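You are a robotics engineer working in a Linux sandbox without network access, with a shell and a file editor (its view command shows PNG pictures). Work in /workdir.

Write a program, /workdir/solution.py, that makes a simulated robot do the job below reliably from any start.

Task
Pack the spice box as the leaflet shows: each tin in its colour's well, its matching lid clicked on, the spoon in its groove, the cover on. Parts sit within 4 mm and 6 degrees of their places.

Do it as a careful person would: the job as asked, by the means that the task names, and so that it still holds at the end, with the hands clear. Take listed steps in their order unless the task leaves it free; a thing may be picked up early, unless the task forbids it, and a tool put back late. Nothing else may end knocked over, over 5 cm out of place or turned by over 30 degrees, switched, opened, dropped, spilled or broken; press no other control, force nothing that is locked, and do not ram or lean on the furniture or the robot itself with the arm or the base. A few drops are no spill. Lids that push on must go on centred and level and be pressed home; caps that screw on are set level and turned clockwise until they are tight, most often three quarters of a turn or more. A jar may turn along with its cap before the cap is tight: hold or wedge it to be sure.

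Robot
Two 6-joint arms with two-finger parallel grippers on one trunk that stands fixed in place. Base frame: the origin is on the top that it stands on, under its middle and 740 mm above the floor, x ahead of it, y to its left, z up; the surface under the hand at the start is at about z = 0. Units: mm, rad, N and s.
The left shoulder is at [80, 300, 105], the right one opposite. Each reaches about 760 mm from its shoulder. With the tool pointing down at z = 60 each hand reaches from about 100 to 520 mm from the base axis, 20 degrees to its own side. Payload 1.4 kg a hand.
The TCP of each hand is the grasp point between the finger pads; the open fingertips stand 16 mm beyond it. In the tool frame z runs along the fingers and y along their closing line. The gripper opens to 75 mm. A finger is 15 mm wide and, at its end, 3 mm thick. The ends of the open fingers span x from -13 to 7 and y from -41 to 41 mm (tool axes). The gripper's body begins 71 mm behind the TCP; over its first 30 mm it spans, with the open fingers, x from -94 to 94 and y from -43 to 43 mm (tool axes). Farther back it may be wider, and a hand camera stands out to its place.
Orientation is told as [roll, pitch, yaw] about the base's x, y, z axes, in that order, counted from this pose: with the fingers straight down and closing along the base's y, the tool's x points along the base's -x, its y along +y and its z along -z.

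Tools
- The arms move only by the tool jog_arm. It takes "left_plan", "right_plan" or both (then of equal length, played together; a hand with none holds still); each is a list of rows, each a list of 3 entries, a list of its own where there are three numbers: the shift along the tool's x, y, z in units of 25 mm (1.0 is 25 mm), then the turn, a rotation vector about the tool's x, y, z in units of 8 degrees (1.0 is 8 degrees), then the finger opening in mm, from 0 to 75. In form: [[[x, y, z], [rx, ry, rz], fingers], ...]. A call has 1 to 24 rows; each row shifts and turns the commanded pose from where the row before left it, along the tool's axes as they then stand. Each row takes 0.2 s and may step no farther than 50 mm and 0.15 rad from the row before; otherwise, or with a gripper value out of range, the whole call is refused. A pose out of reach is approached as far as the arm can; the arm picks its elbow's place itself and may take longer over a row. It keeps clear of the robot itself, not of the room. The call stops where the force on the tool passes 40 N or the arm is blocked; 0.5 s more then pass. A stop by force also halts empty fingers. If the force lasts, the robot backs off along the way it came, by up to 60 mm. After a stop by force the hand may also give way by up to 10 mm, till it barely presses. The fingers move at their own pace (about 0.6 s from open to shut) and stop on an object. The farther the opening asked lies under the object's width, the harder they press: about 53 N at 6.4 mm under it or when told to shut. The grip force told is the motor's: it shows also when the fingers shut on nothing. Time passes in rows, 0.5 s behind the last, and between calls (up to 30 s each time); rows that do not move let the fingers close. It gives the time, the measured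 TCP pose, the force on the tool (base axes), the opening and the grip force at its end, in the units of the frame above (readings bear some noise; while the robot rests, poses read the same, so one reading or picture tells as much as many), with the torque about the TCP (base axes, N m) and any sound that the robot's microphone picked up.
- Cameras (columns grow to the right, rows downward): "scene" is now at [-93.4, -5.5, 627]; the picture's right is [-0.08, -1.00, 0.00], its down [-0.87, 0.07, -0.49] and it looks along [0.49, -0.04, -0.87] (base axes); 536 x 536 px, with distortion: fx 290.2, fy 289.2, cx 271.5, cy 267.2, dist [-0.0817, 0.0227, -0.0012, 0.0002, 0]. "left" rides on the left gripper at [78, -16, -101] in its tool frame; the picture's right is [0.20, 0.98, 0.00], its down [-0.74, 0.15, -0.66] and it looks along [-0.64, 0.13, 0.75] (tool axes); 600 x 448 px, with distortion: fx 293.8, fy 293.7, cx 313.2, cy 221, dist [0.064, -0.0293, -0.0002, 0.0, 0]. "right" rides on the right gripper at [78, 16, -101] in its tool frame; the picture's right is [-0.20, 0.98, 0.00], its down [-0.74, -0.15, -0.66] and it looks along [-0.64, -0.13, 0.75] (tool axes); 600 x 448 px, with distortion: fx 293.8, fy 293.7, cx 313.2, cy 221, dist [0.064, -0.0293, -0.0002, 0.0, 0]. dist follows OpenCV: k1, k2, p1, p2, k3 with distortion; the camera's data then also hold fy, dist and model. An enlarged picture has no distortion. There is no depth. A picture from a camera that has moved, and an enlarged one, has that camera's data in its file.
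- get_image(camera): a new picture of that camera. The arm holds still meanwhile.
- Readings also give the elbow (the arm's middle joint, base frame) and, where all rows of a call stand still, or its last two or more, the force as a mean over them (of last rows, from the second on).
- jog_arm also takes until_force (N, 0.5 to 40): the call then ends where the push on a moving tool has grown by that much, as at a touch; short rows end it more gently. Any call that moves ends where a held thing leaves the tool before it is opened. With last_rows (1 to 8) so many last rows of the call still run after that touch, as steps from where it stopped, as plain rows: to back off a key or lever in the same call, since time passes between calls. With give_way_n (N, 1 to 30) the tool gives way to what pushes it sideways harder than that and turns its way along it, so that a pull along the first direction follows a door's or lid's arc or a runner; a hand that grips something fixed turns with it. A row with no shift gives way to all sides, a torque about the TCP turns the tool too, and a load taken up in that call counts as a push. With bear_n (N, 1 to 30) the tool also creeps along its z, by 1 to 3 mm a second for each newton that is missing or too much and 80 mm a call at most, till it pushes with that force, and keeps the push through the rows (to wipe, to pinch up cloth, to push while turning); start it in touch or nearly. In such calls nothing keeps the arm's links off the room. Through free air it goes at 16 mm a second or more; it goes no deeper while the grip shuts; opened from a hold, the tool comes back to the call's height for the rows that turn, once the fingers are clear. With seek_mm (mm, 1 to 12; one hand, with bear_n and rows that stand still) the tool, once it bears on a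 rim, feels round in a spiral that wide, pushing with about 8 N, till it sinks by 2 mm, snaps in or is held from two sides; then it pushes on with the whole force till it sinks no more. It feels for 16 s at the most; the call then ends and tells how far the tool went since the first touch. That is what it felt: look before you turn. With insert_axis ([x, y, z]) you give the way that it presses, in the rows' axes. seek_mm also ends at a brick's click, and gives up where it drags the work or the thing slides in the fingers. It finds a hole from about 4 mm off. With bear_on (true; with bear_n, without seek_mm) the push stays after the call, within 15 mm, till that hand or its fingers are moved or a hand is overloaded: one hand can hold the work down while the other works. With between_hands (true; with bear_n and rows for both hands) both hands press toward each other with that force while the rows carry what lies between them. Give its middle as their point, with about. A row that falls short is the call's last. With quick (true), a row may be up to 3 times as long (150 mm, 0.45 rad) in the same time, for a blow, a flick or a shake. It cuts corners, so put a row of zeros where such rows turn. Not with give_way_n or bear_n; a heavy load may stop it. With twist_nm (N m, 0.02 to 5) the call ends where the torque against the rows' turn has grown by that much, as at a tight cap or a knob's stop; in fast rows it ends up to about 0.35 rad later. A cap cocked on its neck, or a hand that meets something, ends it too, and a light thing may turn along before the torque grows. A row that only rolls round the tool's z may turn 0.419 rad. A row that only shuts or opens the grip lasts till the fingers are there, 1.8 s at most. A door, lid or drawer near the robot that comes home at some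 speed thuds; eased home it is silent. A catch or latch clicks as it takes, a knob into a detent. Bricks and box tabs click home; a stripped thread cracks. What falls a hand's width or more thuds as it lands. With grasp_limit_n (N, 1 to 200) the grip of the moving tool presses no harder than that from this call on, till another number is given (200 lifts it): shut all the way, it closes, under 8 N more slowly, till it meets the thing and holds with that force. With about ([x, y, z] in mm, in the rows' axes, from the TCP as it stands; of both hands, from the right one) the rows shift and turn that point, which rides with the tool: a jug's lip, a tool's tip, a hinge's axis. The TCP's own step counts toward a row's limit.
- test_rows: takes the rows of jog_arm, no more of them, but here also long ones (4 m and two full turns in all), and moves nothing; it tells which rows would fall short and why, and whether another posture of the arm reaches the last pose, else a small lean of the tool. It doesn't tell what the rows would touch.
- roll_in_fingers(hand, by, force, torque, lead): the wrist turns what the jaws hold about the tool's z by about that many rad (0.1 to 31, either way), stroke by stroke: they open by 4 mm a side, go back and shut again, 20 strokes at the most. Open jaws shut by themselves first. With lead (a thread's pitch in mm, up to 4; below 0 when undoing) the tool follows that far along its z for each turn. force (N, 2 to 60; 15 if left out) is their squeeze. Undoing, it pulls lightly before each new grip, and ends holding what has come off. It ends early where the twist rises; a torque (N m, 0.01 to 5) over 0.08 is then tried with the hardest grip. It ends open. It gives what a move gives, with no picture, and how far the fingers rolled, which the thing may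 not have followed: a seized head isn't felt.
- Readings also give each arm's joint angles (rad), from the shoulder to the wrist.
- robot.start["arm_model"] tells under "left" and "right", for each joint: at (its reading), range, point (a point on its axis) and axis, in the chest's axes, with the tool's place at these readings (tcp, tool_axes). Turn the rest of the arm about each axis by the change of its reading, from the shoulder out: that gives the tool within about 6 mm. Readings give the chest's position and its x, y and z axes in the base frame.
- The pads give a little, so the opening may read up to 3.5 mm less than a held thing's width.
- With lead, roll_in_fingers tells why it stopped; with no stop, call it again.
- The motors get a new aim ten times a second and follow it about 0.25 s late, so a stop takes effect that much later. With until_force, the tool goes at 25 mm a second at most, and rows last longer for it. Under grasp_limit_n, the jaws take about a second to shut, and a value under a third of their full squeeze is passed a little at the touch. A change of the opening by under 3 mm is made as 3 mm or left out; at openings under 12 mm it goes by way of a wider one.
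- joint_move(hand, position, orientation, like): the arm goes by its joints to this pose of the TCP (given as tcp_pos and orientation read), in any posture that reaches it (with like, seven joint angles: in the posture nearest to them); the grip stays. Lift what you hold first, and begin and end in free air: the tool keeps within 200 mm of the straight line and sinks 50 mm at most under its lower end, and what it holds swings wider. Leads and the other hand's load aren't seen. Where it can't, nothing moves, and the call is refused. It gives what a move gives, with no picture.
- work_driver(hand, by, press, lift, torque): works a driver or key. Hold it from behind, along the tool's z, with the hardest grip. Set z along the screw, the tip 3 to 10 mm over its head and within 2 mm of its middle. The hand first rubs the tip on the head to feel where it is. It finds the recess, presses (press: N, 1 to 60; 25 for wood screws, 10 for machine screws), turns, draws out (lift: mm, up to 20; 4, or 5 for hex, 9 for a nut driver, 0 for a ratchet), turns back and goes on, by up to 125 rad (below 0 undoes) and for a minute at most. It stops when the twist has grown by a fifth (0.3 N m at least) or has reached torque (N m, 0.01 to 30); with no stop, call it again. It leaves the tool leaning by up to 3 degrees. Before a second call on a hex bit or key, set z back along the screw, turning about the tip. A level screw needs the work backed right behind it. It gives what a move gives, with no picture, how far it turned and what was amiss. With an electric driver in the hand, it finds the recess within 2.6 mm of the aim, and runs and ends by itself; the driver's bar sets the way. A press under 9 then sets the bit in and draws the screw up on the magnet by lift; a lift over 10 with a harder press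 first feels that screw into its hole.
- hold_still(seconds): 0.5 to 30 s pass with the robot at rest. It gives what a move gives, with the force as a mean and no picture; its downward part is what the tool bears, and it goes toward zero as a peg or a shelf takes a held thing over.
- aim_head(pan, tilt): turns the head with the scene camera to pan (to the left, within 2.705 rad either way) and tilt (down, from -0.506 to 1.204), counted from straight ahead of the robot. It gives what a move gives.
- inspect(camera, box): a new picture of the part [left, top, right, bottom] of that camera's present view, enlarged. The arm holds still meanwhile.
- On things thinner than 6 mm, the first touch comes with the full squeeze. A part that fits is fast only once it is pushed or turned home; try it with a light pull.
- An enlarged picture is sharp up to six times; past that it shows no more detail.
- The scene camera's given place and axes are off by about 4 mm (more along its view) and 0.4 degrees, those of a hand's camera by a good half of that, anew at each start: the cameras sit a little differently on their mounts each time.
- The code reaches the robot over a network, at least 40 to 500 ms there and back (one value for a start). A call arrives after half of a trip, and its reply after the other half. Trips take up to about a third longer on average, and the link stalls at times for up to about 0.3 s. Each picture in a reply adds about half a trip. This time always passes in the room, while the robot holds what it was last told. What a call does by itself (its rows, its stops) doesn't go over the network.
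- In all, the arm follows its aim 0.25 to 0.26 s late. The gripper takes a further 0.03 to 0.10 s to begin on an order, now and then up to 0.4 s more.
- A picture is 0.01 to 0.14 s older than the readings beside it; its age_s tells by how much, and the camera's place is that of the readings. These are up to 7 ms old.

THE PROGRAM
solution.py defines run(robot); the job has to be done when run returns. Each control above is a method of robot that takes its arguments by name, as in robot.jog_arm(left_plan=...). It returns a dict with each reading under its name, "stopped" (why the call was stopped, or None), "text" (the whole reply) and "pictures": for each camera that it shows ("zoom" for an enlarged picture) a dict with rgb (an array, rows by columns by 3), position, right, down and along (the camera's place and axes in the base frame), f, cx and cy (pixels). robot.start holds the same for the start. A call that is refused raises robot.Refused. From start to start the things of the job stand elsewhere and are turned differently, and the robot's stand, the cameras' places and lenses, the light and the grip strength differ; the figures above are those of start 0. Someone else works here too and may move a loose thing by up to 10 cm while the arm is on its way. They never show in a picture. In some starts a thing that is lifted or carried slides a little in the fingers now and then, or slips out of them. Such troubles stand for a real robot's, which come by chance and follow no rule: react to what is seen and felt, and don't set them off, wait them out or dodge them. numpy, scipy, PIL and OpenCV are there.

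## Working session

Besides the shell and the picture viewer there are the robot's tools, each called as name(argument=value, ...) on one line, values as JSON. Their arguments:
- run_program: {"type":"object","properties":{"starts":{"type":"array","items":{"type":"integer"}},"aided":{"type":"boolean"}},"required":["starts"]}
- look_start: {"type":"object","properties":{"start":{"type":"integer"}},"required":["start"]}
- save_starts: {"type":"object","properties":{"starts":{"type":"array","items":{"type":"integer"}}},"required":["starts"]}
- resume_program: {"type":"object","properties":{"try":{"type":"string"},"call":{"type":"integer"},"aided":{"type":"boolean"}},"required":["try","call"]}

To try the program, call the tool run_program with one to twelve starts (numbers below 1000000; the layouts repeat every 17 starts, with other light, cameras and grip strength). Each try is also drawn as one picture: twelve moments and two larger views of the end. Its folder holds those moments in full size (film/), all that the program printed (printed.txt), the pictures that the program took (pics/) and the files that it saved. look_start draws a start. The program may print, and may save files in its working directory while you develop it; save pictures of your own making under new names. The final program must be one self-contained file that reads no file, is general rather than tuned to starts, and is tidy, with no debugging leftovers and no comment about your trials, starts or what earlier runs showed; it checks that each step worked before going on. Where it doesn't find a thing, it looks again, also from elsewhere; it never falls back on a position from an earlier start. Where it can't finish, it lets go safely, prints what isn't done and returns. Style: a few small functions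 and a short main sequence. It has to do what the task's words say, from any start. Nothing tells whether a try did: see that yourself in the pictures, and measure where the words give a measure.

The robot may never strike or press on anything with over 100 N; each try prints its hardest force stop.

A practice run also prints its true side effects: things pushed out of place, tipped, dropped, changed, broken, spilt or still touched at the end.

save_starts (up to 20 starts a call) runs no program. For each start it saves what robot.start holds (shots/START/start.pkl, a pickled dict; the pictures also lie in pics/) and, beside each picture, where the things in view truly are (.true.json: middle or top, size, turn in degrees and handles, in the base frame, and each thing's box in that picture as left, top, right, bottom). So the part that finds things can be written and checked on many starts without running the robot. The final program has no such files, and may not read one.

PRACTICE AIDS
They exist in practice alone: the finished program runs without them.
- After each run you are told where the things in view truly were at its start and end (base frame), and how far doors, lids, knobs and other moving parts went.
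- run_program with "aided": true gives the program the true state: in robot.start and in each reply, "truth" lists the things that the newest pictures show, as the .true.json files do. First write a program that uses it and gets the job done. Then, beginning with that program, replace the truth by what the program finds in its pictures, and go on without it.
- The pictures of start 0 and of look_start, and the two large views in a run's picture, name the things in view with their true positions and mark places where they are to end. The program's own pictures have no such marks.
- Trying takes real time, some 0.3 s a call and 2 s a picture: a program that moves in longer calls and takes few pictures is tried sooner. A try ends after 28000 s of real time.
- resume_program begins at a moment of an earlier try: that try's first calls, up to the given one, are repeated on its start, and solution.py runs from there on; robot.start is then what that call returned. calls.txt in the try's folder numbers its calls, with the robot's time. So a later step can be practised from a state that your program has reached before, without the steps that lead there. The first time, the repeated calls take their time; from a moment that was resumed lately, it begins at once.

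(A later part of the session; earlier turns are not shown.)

```bash
cd /workdir && cat src/p1_base.py src/p2_models.py
```

```text
"""Pack the spice box: tins, lids, spoon and cover, in the leaflet's order.

Lengths are in mm and poses are 4 x 4 matrices in the base frame. The hand cameras find each
thing by fitting a model of it, and the box itself serves to calibrate both arms.
"""
from collections import namedtuple
from contextlib import suppress
from copy import copy
from functools import partial
from itertools import chain, islice, product

import cv2
import numpy as np
from numpy.linalg import inv, norm
from scipy.ndimage import maximum_filter1d, minimum_filter1d
from scipy.optimize import least_squares
from scipy.spatial.transform import Rotation

UP = np.array([0.0, 0.0, 1.0])
FINGERS_DOWN = np.diag([-1.0, 1.0, -1.0])


class Trouble(Exception):
    """A step did not work."""


# ---------------------------------------------------------------- geometry

def turn(vector):
    return cv2.Rodrigues(np.asarray(vector, float))[0]


def frame(position=(0, 0, 0), rotation=np.eye(3)):
    pose = np.eye(4)
    pose[:3, :3], pose[:3, 3] = rotation, position
    return pose


def position(pose):
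    return pose[..., :3, 3]


def upright(position, yaw=0.0):
    return frame(position, turn(UP * yaw))


def carry(pose, points):
    """Points given in the frame of a pose, or of each of many."""
    origin = position(pose)[:, None] if pose.ndim > 2 else position(pose)
    return np.asarray(points, float) @ np.swapaxes(pose[..., :3, :3], -1, -2) + origin


def gap(a, b):
    """The shift and the rotation vector that lead from pose a to pose b."""
    return np.r_[b[:3, 3] - a[:3, 3], Rotation.from_matrix(b[:3, :3] @ a[:3, :3].T).as_rotvec()]


def nudge(pose, step):
    return frame(pose[:3, 3] + step[:3], turn(step[3:]) @ pose[:3, :3])


def nudges(steps):
    """The poses that rows of shift and rotation vector stand for."""
    poses = np.tile(np.eye(4), (len(steps), 1, 1))
    poses[:, :3, :3], poses[:, :3, 3] = Rotation.from_rotvec(steps[:, 3:]).as_matrix(), steps[:, :3]
    return poses


def tipped(height, yaw, roll, pitch=0):
    """A turn about the point at this height; angles in degrees."""
    return frame(UP * height, Rotation.from_euler("xyz", [roll, pitch, yaw], degrees=True).as_matrix()) @ frame(-UP * height)


def between(a, b, stride, angle):
    """Poses from just after a up to b, at most stride and angle apart."""
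    way = gap(a, b)
    count = int(max(norm(way[:3]) / stride, norm(way[3:]) / angle)) + 1
    return [nudge(a, way * k / count) for k in range(1, count + 1)]


def raised(pose, height):
    return frame(UP * height) @ pose


def drawn_up(hand, height):
    """A hand's pose raised within the plane of its fingers."""
    way = UP - hand[2, 1] * hand[:3, 1]
    return frame(way * height / way[2]) @ hand


def level(pose):
    return upright(position(pose), heading(pose[:3, 0]))


def heading(vector):
    return np.arctan2(vector[1], vector[0])


def unit(vectors):
    return vectors / (norm(vectors, axis=-1, keepdims=True) + 1e-9)


def arc(radius, z, count, start=0, end=360, centre=(0, 0)):
    """Rows of point and tangent along a level circle, from one angle in degrees to the other."""
    angle = np.radians(start + (end - start) * (np.arange(count) + 0.5) / count)
    outward = np.c_[np.cos(angle), np.sin(angle), 0 * angle]
    return np.c_[radius * outward + [*centre, z], np.sign(end - start) * np.cross(UP, outward)]


def line(a, b, count):
    """Rows of point and tangent along a straight line."""
    span = np.subtract(b, a)
    return np.c_[a + np.outer((np.arange(count) + 0.5) / count, span), np.tile(unit(span), (count, 1))]


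def loop(corners, spacing):
    """Rows of point and tangent round a polygon."""
    sides = zip(corners, np.roll(corners, -1, axis=0))
    return np.vstack([line(a, b, int(norm(b - a) / spacing) + 1) for a, b in sides])


def rectangle(x, y, z, spacing, centre=0):
    return loop(np.array([(centre - x, -y, z), (centre + x, -y, z), (centre + x, y, z), (centre - x, y, z)], float), spacing)


def silhouette(points, eye, spacing):
    """The outline of a convex solid as seen from eye."""
    ahead = unit(points.mean(0) - eye)
    right = unit(np.cross(ahead, [0.001, 0, 1]))
    local = (points - eye) @ np.transpose([right, np.cross(right, ahead), ahead])
    corners = cv2.convexHull(np.float32(local[:, :2] / np.maximum(local[:, 2:], 5)), returnPoints=False)
    return loop(points[corners.ravel()], spacing)


def block(xs, ys, zs):
    return np.array([(x, y, z) for x in xs for y in ys for z in zs], float)


def lathe(*rings, centre=(0, 0)):
    """Points on a round solid, given as (radius, z) pairs."""
    return np.vstack([arc(radius, z, 32, centre=centre)[:, :3] for radius, z in rings])


def hand_pose(position, yaw, lean, roll=0):
    """A tool pose with the fingers leaning toward yaw; angles in degrees."""
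    rotation = Rotation.from_euler("xyz", [roll, -lean, yaw], degrees=True).as_matrix()
    return frame(position, rotation @ FINGERS_DOWN)


def hand_angles(pose):
    """The yaw, lean and roll of a tool pose, in degrees."""
    return Rotation.from_matrix(pose[:3, :3] @ FINGERS_DOWN).as_euler("xyz", degrees=True)[::-1] * [1, -1, 1]


# ---------------------------------------------------------------- the things

# Paints are multiples of the table's colour. For each set: faces that look up, walls, the spice.
SETS = {
    "red": ((1.0, 0.35, 0.38), (0.62, 0.22, 0.21), (0.62, 0.25, 0.25)),
    "black": ((0.34, 0.35, 0.4), (0.22, 0.21, 0.2), (0.22, 0.22, 0.25)),
    "yellow": ((1.2, 1.12, 0.5), (0.86, 0.78, 0.3), (0.82, 0.66, 0.25)),
    "brown": ((0.7, 0.54, 0.48), (0.48, 0.36, 0.3), (0.43, 0.37, 0.31)),
    "white": ((1.45, 1.57, 1.85), (0.75, 0.78, 0.87), (1.05, 1.14, 1.33)),
    "green": ((0.37, 0.72, 0.47), (0.3, 0.53, 0.37), (0.56, 0.7, 0.48)),
    "blue": ((0.37, 0.59, 1.22), (0.26, 0.42, 0.8), (0.66, 0.68, 0.71)),
    "purple": ((0.58, 0.42, 1.05), (0.38, 0.27, 0.6), (0.29, 0.25, 0.3)),
    "orange": ((1.2, 0.68, 0.33), (0.66, 0.41, 0.21), (0.64, 0.38, 0.25)),
}
PAINT = {"table": (1, 1, 1), "wood": (0.81, 0.63, 0.56), "finger": (0.3, 0.33, 0.38), "bottom": (1.1, 1.2, 1.4),
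         "brass": (1.0, 0.83, 0.45), "handle": (0.98, 0.83, 0.63), "frame": (0.62, 0.47, 0.39)}
PAINT.update({colour + part: paint for colour in SETS for part, paint in zip(("", " wall", " spice"), SETS[colour])})

# The leaflet fills the box row by row, from the back.
ROWS = (("red", "black", "yellow"), ("brown", "white", "green"), ("blue", "purple", "orange"))
WELLS = {colour: (77 - 60 * i, 60 * j - 60) for i, row in enumerate(ROWS) for j, colour in enumerate(row)}


def sides(radius, low, high, count):
    """The outline of an upright cylinder's wall, seen from -x."""
    x, y = -0.14 * radius, 0.99 * radius
    return np.r_[line((x, -y, low), (x, -y, high), count), line((x, y, high), (x, y, low), count)]


def moved(model, pose):
    return {paint: np.c_[carry(pose, edges[:, :3]), edges[:, 3:] @ pose[:3, :3].T] for paint, edges in model.items()}


# A way to take a thing: the roll that brings that side up, the fingertips' height and the thing's width
# there, the opening, and how much farther the fingers must reach when they lean right over.
Grip = namedtuple("Grip", "roll height width opening overlap")


class Thing:
    """Anything on the table. Its model(eye) maps each paint to edges that have this paint on their left."""

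    colour = None
    shape = ()  # upright blocks: half length, half width, corner radius, height
    middle = 0  # the height of its middle
    marks = ()  # points at which its marking paint shows from afar
    depth = 0  # how far it sinks into its seat
    turns = [(0, 0)]  # the yaws and rolls, in degrees, at which it looks different as it stands
    tumbles = []  # and as it may lie after a fall
    doubles = []  # the other poses in which it has much the same outline
    proof = 0.17  # how much better one of them must match to be believed
    rocks = []  # the rolls and pitches from which it falls upright
    rests = [(0, 0)]  # and those at which it lies still
    spins = [0]  # the turns at which it may be set down
    yaws = range(0, 360, 10)  # the sides from which it can be taken
    grips = []
    twists = [(0, 0)]  # how far askew, in yaw and roll, the fingers may close on it
    leans = (20, 15, 25, 10, 30, 5)  # the hand's leans that let its camera guide it into its seat
    doubt = 0.35  # a lower score is no sighting
    zoom = 2  # how far a close picture of it may be enlarged
    give = (4, 4, 4, 4, 4, 3)  # how far it may shift in the fingers, in mm and degrees about its own axes
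    weight = 0.3  # N
    pushes = (6,)  # the forces, in N, with which it is pressed home
    slack = 12  # how far the fingers open to let it go
    play = 5  # how far from its seat it may seem to be

    def __init__(self, name, mark=None, seat=None):
        self.name, self.mark, self.seat = name, mark, seat  # seat is its place in the box
        self.pose, self.packed = None, False
        self.last, self.guesses = np.array([350, 0, 0]), []  # where it was last seen or held, and has been sought since

    @property
    def tilted(self):
        return self.pose[2, 2] < 0.97

    @property
    def grip(self):
        """The way to take it from the side that is up; in doubt, from its top."""
        return max(self.grips, key=lambda grip: (self.pose @ tipped(0, 0, grip.roll))[2, 2] - abs(grip.roll) / 500)

    @property
    def pinched(self):
        """Where the fingers take it, in its own frame."""
        return tipped(self.middle, 0, self.grip.roll) @ frame(UP * self.grip.height)

    @property
    def handle(self):
        """The same as a level pose in the base frame."""
        return level(self.pose @ self.pinched)

    def lose(self, why):
        """End the present attempt; the next one begins with a look over the table."""
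        self.pose = None
        raise Trouble(f"the {self.name} {why}")

    def solids(self, pose):
        ring = arc(1, 0, 16)[:, :3]
        return [carry(pose, np.vstack([ring * radius + np.sign(ring) * [x - radius, y - radius, 0] + UP * z for z in (0, height)]))
                for x, y, radius, height in self.shape]

    def opaque(self, pose):
        return self.solids(pose)

    def bottom(self, pose):
        return np.vstack(self.solids(pose))[:, 2].min()

    def distance(self, points):
        local, nearest = carry(inv(self.pose), points), np.inf
        for x, y, radius, height in self.shape:
            beyond = abs(local[..., :2]) - [x - radius, y - radius]
            aside = norm(np.maximum(beyond, 0), axis=-1) + np.minimum(beyond.max(-1), 0) - radius
            nearest = np.minimum(nearest, np.maximum(aside, local[..., 2] - height))
        return nearest

    def grasps(self, lean):
        """Pairs of a hand pose in its frame, and of its pose in the hand once the fingers have shut."""
        slant, pinched = np.sin(np.radians(lean)), self.pinched
        leaning = hand_pose((self.grip.overlap * slant * abs(slant), 0, 0), 0, lean) @ frame(-UP * FINGER[0][0])
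        for yaw, twist in product(self.yaws, self.twists):
            hand, askew = tipped(0, yaw, 0) @ leaning, Rotation.from_euler("zx", twist, degrees=True).as_matrix()
            yield pinched @ frame(rotation=askew) @ hand, inv(pinched @ hand)

    def resting(self, places):
        """Lists of poses in which it may be left at these places, the most helpful first."""
        def all_round(angles):
            poses = [tipped(0, yaw, *tilt) for tilt in angles for yaw in range(0, 360, 30)]
            return [place @ raised(pose, -self.bottom(pose)) for pose in poses for place in places[:2]]

        return [places + all_round(self.rocks if self.tilted else [])] + [all_round([rest]) for rest in self.rests]


class Post(Thing):
    """A part of the robot that stands on the table."""

    def __init__(self, position, radius, height):
        super().__init__("robot")
        self.pose, self.shape = upright(position * [1, 1, 0]), [(radius, radius, radius, height)]


class Fringe:
    """The table to both sides of the work, where other things may lie. The hands keep off it unless there is no other way."""

    def distance(self, points):
        return np.maximum(450 - abs(points[..., 1]), points[..., 2] - 14).clip(2)


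class Leaflet(Thing):
    """The leaflet leans back on its stand, before the wall. Its origin is its lower left corner."""

    slope, span = np.array([0.47, 0, 0.88]), np.array([0, -422, 0])

    def model(self, eye):
        edge = 160 * self.slope
        return {"white": np.r_[line(edge, (0, 0, 0), 16), line((0, 0, 0), self.span, 24), line(self.span, self.span + edge, 16)]}

    def distance(self, points):
        x, y, z = np.moveaxis(carry(inv(self.pose), points), -1, 0)
        board = np.max([z * self.slope[0] - x * self.slope[2], y, self.span[1] - y], axis=0)
        return np.minimum(board, 200 - x) - 8


class Tin(Thing):
    shape, spins, marks = [(22, 22, 22, 40)], range(0, 360, 10), arc(22, 11, 5, 130, 230)[:, :3]
    middle, tumbles = 20, list(product(range(0, 360, 20), (25, 50, 75, 90)))
    rocks, rests = [(25, 0)], [(90, 0), (110, 0)]
    doubles, proof = [tipped(19.5, 0, 180)], 0.5
    grips, depth, doubt = [Grip(roll, 30, 42.5, 64, 10) for roll in (0, 180)], 20, 0.22

    def __init__(self, colour):
        super().__init__(colour + " tin", colour + " wall", upright((*WELLS[colour], 8)))
        self.colour = colour

    def model(self, eye):
        model = {"inner": arc(22, 40, 16, 105, 255)}
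        if eye[2] > 55:
            model = {self.colour + " spice": arc(21, 40, 48), "inner": arc(21, 35.1, 12, -60, 60)}
        if eye[2] < -15:  # its bottom shows steel, and no spice
            model |= {"bottom": arc(20.5, 0, 32, 360, 0), self.colour + " spice": arc(20.5, 0, 32)}
        if self.packed:
            model |= {self.mark: np.r_[arc(22.1, 30.8, 24, 255, 105), sides(22.1, 22, 30, 4)], "steel": sides(22, 32, 40, 4)}
        else:
            label = np.r_[arc(22.1, 7, 20, 105, 255), arc(22.1, 30.8, 20, 255, 105), sides(22.1, 9, 29, 8)]
            model |= {self.mark: label, "steel": arc(22, 1.4, 16, 115, 245)}
        return moved(model, upright((0, 0, 0), heading(-eye)))


class Lid(Thing):
    shape, spins, marks = [(25, 25, 25, 10), (9, 9, 9, 24)], range(0, 360, 10), arc(15, 10, 5)[:, :3]
    middle, tumbles, rocks, rests = 8, list(product(range(0, 360, 30), (20, 45))), [(20, 0), (60, 0)], [(140, 0)]
    doubles = [tipped(4.5, 0, 180)]
    grips, depth, pushes = [Grip(0, 16, 14, 40, 9), Grip(180, 7.5, 49, 70, 10)], 7, (10, 18, 24, 29, 33, 36)

    def __init__(self, colour):
        super().__init__(colour + " lid", colour, upright((*WELLS[colour], 41)))
        self.colour = colour

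    def model(self, eye):
        """From below it looks the same, but for a hollow in place of the knob."""
        below = eye[2] < 4.5
        model = {self.colour + " wall": np.r_[arc(24.75, -0.5, 32, 100, 260), sides(24.75, 1, 8, 3)], self.mark: arc(24.25, 9.3, 32, -90, 90),
                 "rims": arc(24.75, 8.6, 20, 110, 250), "inner": arc(22.3, 9, 32) if below else arc(7, 24, 12)}
        return moved(model, tipped(4.5, np.degrees(heading(-eye)), 180 * below))


class Spoon(Thing):
    shape, turns, yaws, leans = [(51, 9, 9, 19)], list(product(range(0, 360, 6), [0])), [0, 180], (35, 40, 45)
    middle, tumbles = 9, list(product(range(0, 360, 8), (-90, 90)))
    rocks, rests = [(0, -45)], [(0, 0), (90, 0), (-90, 0), (90, -45), (-90, -45), (180, 0)]
    doubles = [tipped(9.5, 0, roll) for roll in (90, 180, 270)]
    twists = [(yaw, roll) for yaw in range(-30, 31, 10) for roll in range(-30, 31, 10)]
    grips = [Grip(0, 13.5, 14, 34, 0), Grip(90, 11, 16, 40, 0), Grip(-90, 11, 16, 40, 0), Grip(180, 12, 14, 34, 0)]
    marks, depth, give, pushes, slack, play = [(0, 0, 17)], 8, (4, 1, 4, 1.5, 4, 1), (), 6, 3.5

    def __init__(self):
        super().__init__("spoon", "handle", upright((-92, 0, 20), -np.pi / 2))

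    def model(self, eye):
        handle = block((-12.8, 47.8), (-2.8, 2.8), (3.2, 15.8))[:, None] + 3.2 * unit(block(*[(-1, 0, 1)] * 3))
        bowl = lathe((11, 10.8), (9.5, 3.7), (5, 0), centre=(-40, 0))
        rims = [(10, 10.8), (11, 10.8)] if eye[2] > 0 else [(5, 0)]
        return {"handle": silhouette(handle.reshape(-1, 3), eye, 3), "brass": silhouette(bowl, eye, 2),
                "inner": np.vstack([arc(*rim, 30, centre=(-40, 0)) for rim in rims])}


class Cover(Thing):
    shape, turns, leans = [(121, 104, 2, 55), (13, 13, 13, 80)], list(product(range(0, 180, 3), [0])), (20, 25, 15)
    middle, spins, marks = 28, [0, 180], [(0, 0, 80)]
    grips, depth, doubt, zoom, weight = [Grip(0, 64, 23, 50, 0)], 13, 0.28, 1, 4.2

    def __init__(self):
        super().__init__("cover", "brass", upright((0, 0, 15)))

    def opaque(self, pose):
        """The knob and the four walls; the top is glass."""
        walls = [block((x * 115, x * 121), (-104, 104), (0, 55)) for x in (-1, 1)] + [block((-121, 121), (y * 98, y * 104), (0, 55)) for y in (-1, 1)]
        return [carry(pose, solid) for solid in (*walls, lathe((13, 52), (13, 80)))]

    def model(self, eye):
        facing = np.degrees(heading(eye))
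        knob = np.r_[silhouette(lathe((12.5, 74), (12.5, 77.3), (10.9, 80)), eye, 3), arc(12.9, 55, 24, facing - 110, facing + 110)]
        return {"frame": silhouette(block((-121, 121), (-104, 104), (0, 55)), eye, 10), "wood": rectangle(115, -98, 55, 10), "brass": knob}


class Box(Thing):
    shape = [(121, 104, 2, 28)]

    def __init__(self):
        super().__init__("box")
        self.contents = []

    def model(self, eye):
        """The rims of the block, the groove and the wells, as far as the contents leave them in sight."""
        model = {colour: arc(27.8, 28, 36, centre=well) for colour, well in WELLS.items() if colour != "brown"}
        model["rims"] = np.vstack([rectangle(113.6, 96.7, 28, 6), rectangle(13, 57.5, 28, 5, -92)]
                                  + [arc(22.8, 28, 18, centre=well) for well in WELLS.values()])
        for part in self.contents:
            for paint, edges in model.items():
                rays = edges[:, None, :3] + unit(eye - edges[:, None, :3]) * np.arange(2, 70, 5)[:, None]
                model[paint] = edges[part.distance(carry(self.pose, rays)).min(1) > 0]
        return {paint: edges for paint, edges in model.items() if len(edges)}

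    def patches(self):
        """Points at which each well's colour shows from afar. Brown does not show on the wood."""
        lidded = [part.colour for part in self.contents if isinstance(part, Lid)]
        return {colour: arc(*((20, 51) if colour in lidded else (26, 28)), 9, centre=well)
                for colour, well in WELLS.items() if colour != "brown"}


FINGER = ((13, -9, 1.6), (-13, -28, 6.3), (-48, -49, 20.5), (-75, -94, 25))  # z, far edge's x, thickness


def finger_model(opening):
    edges = []
    for side in (-1, 1):
        outer = [(7.8, side * (opening / 2 + thickness), z) for z, _, thickness in FINGER[2::-1]]
        inner = [(far, side * opening / 2, z) for z, far, _ in FINGER[:3]]
        edges += [line(*pair[::side], 10) for corners in (outer, inner) for pair in zip(corners, corners[1:])]
    return {"finger": np.vstack(edges)}


def finger_solids(opening):
    """Corner points of convex pieces that cover the fingers and the gripper's body."""
    solids = [[(x, y, z) for x in (-94, 12) for y in (-65, 65) for z in (-62, -85)]]
    for side in (-1, 1):
        slices = [[(x, side * (opening / 2 + y), z) for x in (8, far) for y in (0, thickness)] for z, far, thickness in FINGER]
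        solids += [a + b for a, b in zip(slices, slices[1:])]
    return np.array(solids, float)
```

```bash
cd /workdir && cat src/p3_vision.py src/p4_arm.py
```

```text
# ---------------------------------------------------------------- seeing

TONES = np.float32([[0.33, 1.5, -0.75], [0.33, -1.5, -0.75], [0.33, 0, 1.5]])  # to brightness and two hues


def sample(image, uv):
    flat = np.float32(uv).reshape(-1, 2)
    values = cv2.remap(image, np.resize(flat, (len(flat) // 500 + 1, 500, 2)), None, cv2.INTER_LINEAR)
    return values.reshape(-1, *image.shape[2:])[:len(flat)].reshape(*uv.shape[:-1], *image.shape[2:])


def exposure(colour):
    """The brightness of the table, judged from all pixels with its hue or that of the wood."""
    levels = []
    for paint in (PAINT["table"], PAINT["wood"]):
        ratio = colour[::4, ::4].reshape(-1, 3) / paint
        levels += list(ratio.mean(1)[ratio.std(1) < 0.05 * ratio.mean(1)])
    return np.median(levels) if levels else 1.0


class View:
    """A picture with its camera's pose; clear tells which pixels nothing is known to hide."""

    def __init__(self, picture, pose, balance):
        self.pose, self.focal, self.centre = pose, picture["f"], np.array([picture["cx"], picture["cy"]])
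        colour = cv2.GaussianBlur(np.float32(picture["rgb"] / balance), (0, 0), 0.7)
        self.colour = colour / np.float32(exposure(colour[:len(colour) // 2]))
        self.tone = np.log(self.colour + 0.15) @ TONES
        self.clear = np.ones(colour.shape[:2], np.float32)
        self.maps = {}

    def project(self, points):
        local = (points - self.pose[:3, 3]) @ self.pose[:3, :3]
        return local[..., :2] / np.maximum(local[..., 2:], 5) * self.focal + self.centre

    def without(self, solids, margin=3):
        """The same view with these convex solids blanked out."""
        view = copy(self)
        view.clear = self.clear.copy()
        for points in solids:
            depth = (points - self.pose[:3, 3]) @ self.pose[:3, 2] - 5
            ahead, behind = np.flatnonzero(depth > 0), np.flatnonzero(depth <= 0)
            cuts = [(points[a] * depth[b] - points[b] * depth[a]) / (depth[b] - depth[a]) for a in ahead for b in behind]
            if len(ahead):
                hull = cv2.convexHull(np.int32(self.project(np.array([*points[ahead], *cuts]))))
                cv2.fillConvexPoly(view.clear, hull, 0)
                cv2.polylines(view.clear, [hull], True, 0, 2 * margin)
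        return view

    def unlikeness(self, name):
        """How far each pixel is from a paint in any likely shade; 1 is barely alike."""
        if name not in self.maps:
            paint = np.float32(PAINT[name])
            shade = np.clip(self.colour @ paint / (paint @ paint), 0.55, 1.5)
            self.maps[name] = norm(self.colour - shade[..., None] * paint, axis=2) / (0.06 + 0.4 * paint.std())
        return self.maps[name]

    def likeness(self, name, uv):
        return np.exp(-sample(self.unlikeness(name), uv) ** 2)

    def model(self, thing, pose):
        return thing.model(carry(inv(pose), position(self.pose)))

    def outline(self, edges, poses):
        """The edges' pixels at these poses, and the unit steps from there into their paint."""
        rotations, origins = np.swapaxes(poses[..., :3, :3], -1, -2), poses[..., None, :3, 3]
        points = edges[:, :3] @ rotations + origins
        uv = self.project(points)
        along = unit(self.project(points + edges[:, 3:] @ rotations) - uv)
        return uv, along[..., ::-1] * [1, -1]


def contrast(view, model, poses, width, outside=1):
    """For each pose, how well the paints show inside the model's edges, less this share of what shows outside."""
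    total, count = 0, 0
    for paint in PAINT.keys() & model:
        edges = model[paint]
        uv, inward = view.outline(edges, poses)
        step = inward * (width * view.focal / norm(poses[:, :3, 3] - view.pose[:3, 3], axis=1))[:, None, None]
        seen = sample(view.clear, uv + step) * sample(view.clear, uv - step)
        total += ((view.likeness(paint, uv + step) - outside * view.likeness(paint, uv - step)) * seen).sum(1)
        count += (seen.sum(1) + len(edges)) / 2
    return total / count


def trace(view, paint, uv, inward, steps):
    """How much each step inward from each pixel looks like an edge of this paint, and whether it is unhidden."""
    across, along = inward[:, None], inward[:, None, ::-1] * [2, -2]
    probes = uv[:, None] + steps[:, None] * across
    change = sum(sample(view.tone, probes + k * along + across) - sample(view.tone, probes + k * along - across) for k in (-1, 0, 1))
    power = (change ** 2).sum(2)
    merit = (power >= maximum_filter1d(power, 7)) * power / (power + 0.06)
    if paint in PAINT:
        merit *= 0.6 + 0.4 * (view.likeness(paint, probes + 3 * across) - view.likeness(paint, probes - 3 * across))
    else:
        merit *= 0.6
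    seen = minimum_filter1d(sample(view.clear, probes), 7) > 0.99
    return np.stack([merit * seen, seen])


Fit = namedtuple("Fit", "pose share count")
Find = namedtuple("Find", "thing score pose")


def fit(view, model, pose, spread):
    """Move a model onto its edges. spread holds the likely errors of pose, in mm and degrees about
    its own axes. Tells the share of the unhidden edge points that agree, and their count."""
    scale, state, random = np.r_[spread[:3], np.radians(spread[3:])], np.zeros(6), np.random.default_rng(0)
    edges, paints = np.vstack(list(model.values())), np.repeat(list(model), [len(part) for part in model.values()])

    def placed(state):
        return pose @ frame(state[:3] * scale[:3], turn(state[3:] * scale[3:]))

    for pixels in (12, 4, 1.5):
        uv, inward = view.outline(edges, placed(state))
        slopes = np.transpose([((view.outline(edges, placed(state + step))[0] - uv) * inward).sum(1) for step in np.eye(6) / 100]) * 100
        steps = np.arange(-3 * pixels - 3, 3 * pixels + 3.1, 0.5)
        merit, seen = np.concatenate([trace(view, paint, uv[paints == paint], inward[paints == paint], steps) for paint in model], axis=1)
        shown = seen[:, len(steps) // 2] > 0
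        if shown.sum() < 6:
            return Fit(pose, 0, 0)
        merit, slopes, shifts = merit[shown], slopes[shown], np.zeros((1, 6))
        for width in (pixels, pixels / 2, pixels / 4):
            blur = max(width / 4, 0.8)
            nearness = np.max([np.roll(merit, k, 1) * np.exp(-(k / blur) ** 2 / 8) for k in range(-int(5 * blur), int(5 * blur) + 1)], axis=0)
            spreading = np.linalg.cholesky(inv(slopes.T @ slopes / len(slopes) / width ** 2 * 2 + np.eye(6) / 2))
            shifts = np.r_[shifts, shifts[random.integers(len(shifts), size=1500)] + random.normal(size=(1500, 6)) @ spreading.T]
            columns = np.clip(np.rint((shifts @ slopes.T - steps[0]) * 2).astype(int), 0, len(steps) - 1)
            scores = nearness[np.arange(len(slopes)), columns].sum(1) - 0.5 * ((state + shifts) ** 2).sum(1)
            shifts = shifts[np.argsort(-scores)[:30]]
        state = state + shifts[0]
    shift = shifts[0]
    state = state - shift
    for _ in range(6):
        pull = merit * np.exp(-(steps - (slopes @ shift)[:, None]) ** 2 / 2)
        weighted = slopes.T / (pull.sum(1) + 0.2) * 2
        shift = np.linalg.solve(weighted * pull.sum(1) @ slopes + np.eye(6), weighted @ (pull @ steps) - state)
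    count = int((pull.max(1) > 0.15).sum())
    return Fit(placed(state + shift), count / len(pull), count)


def refit(view, thing, pose, spread):
    """Fit a thing near a pose; if it matches badly there, try a little to each side too."""
    def attempt(start):
        return fit(view, view.model(thing, start), start, spread)

    found = attempt(pose)
    if 0 < found.share < 0.6:
        found = max([found] + [attempt(pose @ frame(shift)) for shift in arc(1.8 * spread[0], 0, 6)[:, :3]], key=lambda one: one.count)
    return found


def showing(view, thing, pose, outside=1):
    """How well the picture shows the thing at this pose, from 0 to 1."""
    return contrast(view, view.model(thing, pose), pose[None], 2.5, outside)[0]


def glimpse(view, thing, typical, poses, width):
    """The same, but roughly and for many poses at which it looks as at a typical one."""
    return contrast(view, {paint: edges[::2] for paint, edges in view.model(thing, typical).items()}, poses, width)


def recognised(view, thing, found, kin):
    """Whether a fit is good, and the colour there is not rather that of another of its kin."""
    score = showing(view, thing, found.pose)
    if found.share < 0.4 or found.share + 2 * score < 0.8:
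        return False
    return score > 0.35 or 2 * showing(view, thing, found.pose, 0) > max(showing(view, other, found.pose, 0) for other in kin)


def bare(view, spot):
    """Whether nothing but the table shows round a spot."""
    uv = view.project(spot + lathe((10, 0), (20, 0), (30, 0)))
    covered = (view.likeness("table", uv) < 0.2) * sample(view.clear, uv)
    return covered.mean() < 0.12


def find_box(view, box, guess, spread=(50, 50, 12, 3, 3, 12)):
    """Search at random round the guess for poses that bring each well near its colour, then fit."""
    random = np.random.default_rng(0)
    scale, steps = np.r_[spread[:3], np.radians(spread[3:])], np.zeros((1, 6))
    rings = [(cv2.distanceTransform(np.uint8((view.unlikeness(paint) > 1) | (view.clear == 0)), cv2.DIST_L2, 3), patch)
             for paint, patch in box.patches().items()]
    for pixels in (20, 10, 5, 3, 2):
        steps = steps[random.integers(len(steps), size=2000)] + random.normal(size=(2000, 6)) * scale
        poses = guess @ nudges(steps)
        nearness = sum(sample(np.exp(-away / pixels), view.outline(ring, poses)[0]).sum(1) for away, ring in rings)
        order = np.argsort(-nearness)
        steps, scale = steps[order[:20]], np.minimum(scale, np.array([0.5, 0.5, 0.4, 0.002, 0.002, 0.004]) * pixels)
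    found = refit(view, box, poses[order[0]], (6, 6, 6, 2, 2, 2))
    view.maps.clear()
    return found


def find_leaflet(views, leaflet, spots):
    """The pose, on or near one of these spots, at which all pictures together show the leaflet best."""
    poses = np.array([upright(spot) for spot in spots])
    for width, steps in ((10, block(*[range(-12, 13, 3)] * 2, np.arange(-0.08, 0.09, 0.02))), (4, np.zeros((1, 3)))):
        best = poses[np.argmax(sum(contrast(view, leaflet.model(None), poses, width) for view in views))]
        poses = np.array([best @ upright((x, y, 0), yaw) for x, y, yaw in steps])
    return best


def find(view, thing, spots, turns):
    """The thing's best fit among these spots to stand on and these turns."""
    spots = spots[norm(spots - position(view.pose), axis=1) < 420]
    facing = nudges(np.c_[spots, np.outer(heading((spots - position(view.pose)).T), UP)])
    marks = view.project(carry(facing, thing.marks))
    facing = facing[(view.likeness(thing.mark, marks) * sample(view.clear, marks)).mean(1) > 0.2]
    best = Find(thing, 0, None)
    for angles in turns if len(facing) else ():
        poses = facing @ tipped(thing.middle, *angles)
        scores = glimpse(view, thing, poses[len(poses) // 2], poses, 4)
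        if scores.max() > max(best.score, thing.doubt / 2):
            best = Find(thing, scores.max(), poses[scores.argmax()])
    if best.score == 0:
        return best
    found = refit(view, thing, best.pose, (5, 5, 3, 1, 1, 3))
    return Find(thing, showing(view, thing, found.pose) * found.share, found.pose)


def views_of(views, point):
    """Those views that show a point from near enough."""
    return [view for view in views if sample(view.clear, view.project(point[None]))[0] and norm(point - position(view.pose)) < 420]


def settle(views, thing, pose, tilt):
    """Search at random round a pose, tilting it or not, for the one that all pictures together show best."""
    random, middle = np.random.default_rng(0), frame(UP * thing.middle)
    views = views_of(views, position(pose @ middle))
    for size in (8, 6, 4, 3, 2, 1):
        steps = np.r_[np.zeros((1, 6)), random.normal(size=(300, 6)) * size * [1, 1, 1, tilt, tilt, 0.01]]
        poses = pose @ middle @ nudges(steps) @ inv(middle)
        scores = sum(glimpse(view, thing, pose, poses, 2 + size / 2) for view in views) / (len(views) + 1)
        pose = poses[np.argmax(scores)]
    return Find(thing, np.max(scores), pose)


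def way_up(views, thing, pose):
    """The pose itself or, if the inner edges clearly speak for it, one of its doubles."""
    def support(view, guess):
        found = refit(view, thing, guess, (3, 3, 3, 4, 4, 3))
        return found.share * (1 + fit(view, {"inner": view.model(thing, found.pose)["inner"]}, found.pose, [0.3] * 6).share)

    doubles = [pose @ double for double in thing.doubles]
    leads = [sum(support(view, double) - support(view, pose) - thing.proof for view in views_of(views, position(pose))) for double in doubles]
    return doubles[np.argmax(leads)] if max(leads, default=0) > 0 else pose


def find_all(views, thing, spots, turns, tilt):
    """The best finds of the single pictures, each settled in all of them."""
    finds = sorted((find(view, thing, spots, turns) for view in views), key=lambda one: -one.score)
    return [settle(views, thing, one.pose, tilt) for one in finds[:10] if one.score > 0]


# ---------------------------------------------------------------- the arms

JOINTS = [0, 1, 3, 4, 5, 6]
FRICTION = np.array([4.5, 12, 12, 9, 7, 9]) / 1000  # how far each joint trails its command, rad
STIFFNESS = np.array([80, 85, 75, 9, 10, 10]) * 1000  # N mm per rad


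def camera_pose(picture):
    axes = np.transpose([picture["right"], picture["down"], picture["along"]])
    return frame(picture["position"], Rotation.from_matrix(axes).as_matrix())


class Arm:
    """One arm. Its readings are off by a fixed angle in each joint; its methods work in true poses."""

    def __init__(self, robot, side):
        self.robot, self.side = robot, side
        model, chest = robot.start["arm_model"][side], np.array(robot.start["chest position"])
        self.rest, self.limits = np.array(model["at"])[JOINTS], np.array(model["range"])[JOINTS]
        self.points, self.axes = np.array(model["point"])[JOINTS] + chest, unit(np.array(model["axis"])[JOINTS])
        self.tool = frame(model["tcp"] + chest, Rotation.from_matrix(np.transpose(model["tool_axes"])).as_matrix())
        self.offsets, self.balance, self.grip, self.heard = np.zeros(6), None, 75, ""
        self.load, self.hold = None, None  # what the fingers hold, and its pose in the tool frame
        self.command, self.adrift, self.trail = self.tool, False, 0.75 * np.array([-FRICTION, FRICTION])
        self.note(robot.start)
        self.told_mount = self.mount = inv(self.forward(self.joints)[0]) @ camera_pose(robot.start["pictures"][side])

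    def forward(self, joints):
        """The tool's pose at these joint angles, and its Jacobian."""
        pose, points, axes = np.eye(4), [], []
        for point, axis, angle in zip(self.points, self.axes, joints - self.rest):
            points.append(carry(pose, point))
            axes.append(pose[:3, :3] @ axis)
            rotation = turn(axis * angle)
            pose = pose @ frame(point - rotation @ point, rotation)
        pose = pose @ self.tool
        return pose, np.c_[np.cross(axes, pose[:3, 3] - points), axes].T

    def solve(self, pose, joints):
        """The joint angles for a pose, starting from joints, and whether they reach it."""
        weight = np.array([1, 1, 1, 200, 200, 200])
        for _ in range(30):
            now, jacobian = self.forward(joints)
            miss, jacobian = gap(now, pose) * weight, jacobian * weight[:, None]
            if abs(miss).max() < 0.02:
                break
            jacobian *= np.clip(joints + np.sign(miss @ jacobian), *self.limits.T) != joints  # not those at their stops
            step = np.linalg.solve(jacobian.T @ jacobian + (25 + 100 * norm(miss)) * np.eye(6), jacobian.T @ miss)
            joints = np.clip(joints + step * min(1, 0.4 / abs(step).max()), *self.limits.T)
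        return joints, abs(miss).max() < 0.5

    def note(self, reply):
        self.reply, self.width, self.force = reply, reply[self.side + "_grip_width"], reply[self.side + "_wrist_force"]
        self.heard += str(reply.get("heard", ""))
        roll, pitch, yaw = np.degrees(reply[self.side + "_orientation"])
        told = hand_pose(reply[self.side + "_tcp_pos"], yaw, -pitch, roll)
        self.joints = self.solve(told, np.array(reply[self.side + "_joint angles"])[JOINTS])[0]

    @property
    def pose(self):
        return self.forward(self.joints + self.offsets)[0]

    def posture(self, pose):
        """The joint angles for a pose, and whether they reach it with the elbow bent and no joint at its stop."""
        joints, reached = self.solve(pose, np.r_[-heading(pose[:3, 3] - self.points[0]), self.rest[1:]])
        return joints, reached and joints[2] > 0.45 and abs(joints - self.offsets - self.limits.T).min() > 0.03

    def radius(self, pose):
        return norm((position(pose) - self.points[0])[:2])

    def over(self, pose, height):
        """A pose lifted to at least this height, and drawn toward the shoulder if it is out of reach there."""
        pose = raised(pose, max(0, height - pose[2, 3]))
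        while self.radius(pose) > 380 and not self.posture(pose)[1]:
            pose = frame(15 * unit((self.points[0] - position(pose)) * [1, 1, 0])) @ pose
        return pose

    def polar(self, pose):
        """A pose as radius and bearing from the shoulder, height, and the hand's angles against that bearing."""
        bearing = heading(position(pose) - self.points[0])
        return np.r_[self.radius(pose), bearing, pose[2, 3], hand_angles(upright((0, 0, 0), -bearing) @ pose)]

    def swing(self, start, end, reach):
        """Poses that lead in an arc from start to end, with the arm drawn in to this reach on the way."""
        start, end = self.polar(start), self.polar(end)
        way = [start]
        for stop in (np.r_[min(start[0], reach), start[1:]], np.r_[min(end[0], reach), end[1:]], end):
            count = int(np.ceil(norm((stop - way[-1]) * [1, stop[0], 1, 5, 5, 5]) / 38))
            way.extend(np.linspace(way[-1], stop, count + 1)[1:])
        shoulder = self.points[0] * [1, 1, 0]
        return [upright(shoulder, bearing) @ hand_pose((radius, 0, z), *angles) for radius, bearing, z, *angles in way]

    def outline(self, opening):
        """Points on the fingers, the gripper's body and the camera, in the tool frame."""
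        body, *fingers = finger_solids(opening)
        edges = [loop(solid[[0, 1, 5, 4, 6, 7, 3, 2]], 8)[:, :3] for solid in fingers]
        camera = position(self.mount) + block(*[(-16, 16)] * 3)
        return np.vstack([*edges, *fingers, body[:4], lathe((45, -71), (45, -110)), camera])

    def rows(self, commands):
        rows, last = [], self.command
        for command in commands:
            for pose in between(last, command, 45, 0.14):
                step, last = gap(np.eye(4), inv(last) @ pose), pose
                rows.append([list(step[:3] / 25), list(np.degrees(step[3:]) / 8), self.grip])
        return rows

    def allows(self, poses):
        """Whether the robot would go through these poses without meeting itself."""
        commands = [self.command] + [self.aim(self.posture(pose)[0] - self.offsets) for pose in poses[-24:]]
        steps = [gap(np.eye(4), inv(a) @ b) for a, b in zip(commands, commands[1:])]
        rows = [[list(step[:3] / 25), list(np.degrees(step[3:]) / 8), self.grip] for step in steps]
        return "would fall short" not in self.robot.test_rows(**{self.side + "_plan": rows})["text"]

    def send(self, rows):
        """Play rows; tells whether they all ran as given."""
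        for first in range(0, len(rows), 24):
            self.note(self.robot.jog_arm(**{self.side + "_plan": rows[first:first + 24]}))
            if self.reply["stopped"] or "out of reach" in self.reply["text"]:
                self.adrift, self.command = True, self.forward(self.joints)[0]
                return False
        return True

    def aim(self, joints, lift=0):
        """The command that makes the soft joints, at these angles, bear the load and lift it with this force."""
        if self.load:
            pose, jacobian = self.forward(joints + self.offsets)
            torques = jacobian.T @ np.r_[UP, np.cross(pose[:3, :3] @ position(self.hold), UP)]
            joints = joints + (self.load.weight + lift) * torques / STIFFNESS
        return self.forward(np.clip(joints, *(self.limits + [0.02, -0.02]).T))[0]

    def follow(self, commands):
        rows, self.command = self.rows(commands), commands[-1]
        return self.send(rows)

    def move(self, *poses, stride=40, touch=False):
        """Go in straight lines through the poses, leading each joint by what it is known to trail."""
        goal = turned = self.joints
        start, way, commands = self.pose, np.zeros(6), []
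        for end in poses:
            for pose in between(start, end, stride, 0.13):
                goal = self.solve(pose, goal + self.offsets)[0] - self.offsets
                way = np.clip(way + (goal - turned) / 0.002, -1, 1)
                lead = ((1 - way) * self.trail[0] + (1 + way) * self.trail[1]) / 2
                turned = goal
                commands.append(self.aim(goal + lead))
            start = end
        done = self.follow(commands)
        if done and not touch and not self.adrift:
            self.trail += 0.5 * (np.array([way == -1, way == 1]) * np.clip(goal - self.joints, -0.01, 0.01))
        return done

    def press(self, force):
        """Press the load straight down."""
        command = self.aim(self.joints, -force)
        return self.follow([*between(self.command, command, 8, 0.04), command])

    def fingers(self, opening):
        """Open or shut, and wait long enough for a gripper that starts late."""
        self.grip = opening
        self.follow([self.command] * 4)

    def anchor(self):
        """After a stop the commanded pose is unknown: set it anew, in free air."""
        if self.adrift:
            angles = np.radians(hand_angles(self.command))[::-1] * [1, -1, 1]
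            with suppress(self.robot.Refused):
                self.note(self.robot.joint_move(hand=self.side, position=list(position(self.command)), orientation=list(angles)))
                self.adrift = False

    def look(self, at=None, zoom=1):
        """Take a picture, enlarged round a point if one is given. The first, of the bare table,
        also tells the colour cast and the camera's seat."""
        lens = self.robot.start["pictures"][self.side]
        size = np.array(lens["rgb"].shape[1::-1])
        corner = (0, 0)
        if zoom > 1:
            ray = carry(inv(self.pose @ self.mount), at)
            corner = np.clip(ray[:2] / ray[2] * lens["f"] + [lens["cx"], lens["cy"]] - size / zoom / 2, 0, size - size / zoom)
        box = [int(edge) for edge in (*corner, *(corner + size / zoom))]
        picture = self.robot.inspect(camera=self.side, box=box)["pictures"]["zoom"]
        self.joints = self.solve(camera_pose(picture) @ inv(self.told_mount), self.joints)[0]
        if self.balance is None:
            self.balance = np.median(picture["rgb"][:150].reshape(-1, 3), axis=0)
            fingers = fit(View(picture, self.mount, self.balance), finger_model(self.width), np.eye(4), (3, 2, 3, 0.2, 0.2, 0.2))
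            self.mount = inv(fingers.pose) @ self.mount
        return View(picture, self.pose @ self.mount, self.balance).without(carry(self.pose, finger_solids(self.width)))


def calibrate(arms, sightings):
    """Set each arm's joint offsets so that all sightings (arm, view, joints, box pose) agree on the box."""
    marks = np.array([(*well, 28) for well in WELLS.values()])
    pixels = [view.project(carry(box, marks)) for _, view, _, box in sightings]
    guess = upright(sightings[0][3][:3, 3] * [1, 1, 0], heading(sightings[0][3][:3, 0]))
    spread = np.r_[np.tile([0.04] * 6 + [0.5] * 3 + [0.003] * 3, 2), 50, 50, 1.5, 0.002, 0.002, 0.2]

    def misses(state):
        errors, rows = (state * spread).reshape(5, 6), [state]
        for (arm, view, joints, _), seen in zip(sightings, pixels):
            k = 2 * arms.index(arm)
            view.pose = arm.forward(joints + errors[k])[0] @ nudge(arm.mount, errors[k + 1])
            rows.append((view.project(carry(nudge(guess, errors[4]), marks)) - seen).ravel() / 0.7)
        return np.concatenate(rows)

    best = least_squares(misses, np.zeros(30), loss="soft_l1")
    if np.std(best.fun[30:]) > 2:
        raise Trouble("the sightings of the box do not agree")
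    errors = (best.x * spread).reshape(5, 6)
    for k, arm in enumerate(arms):
        arm.offsets, arm.mount = errors[2 * k], nudge(arm.mount, errors[2 * k + 1])
    return nudge(guess, errors[4])
```

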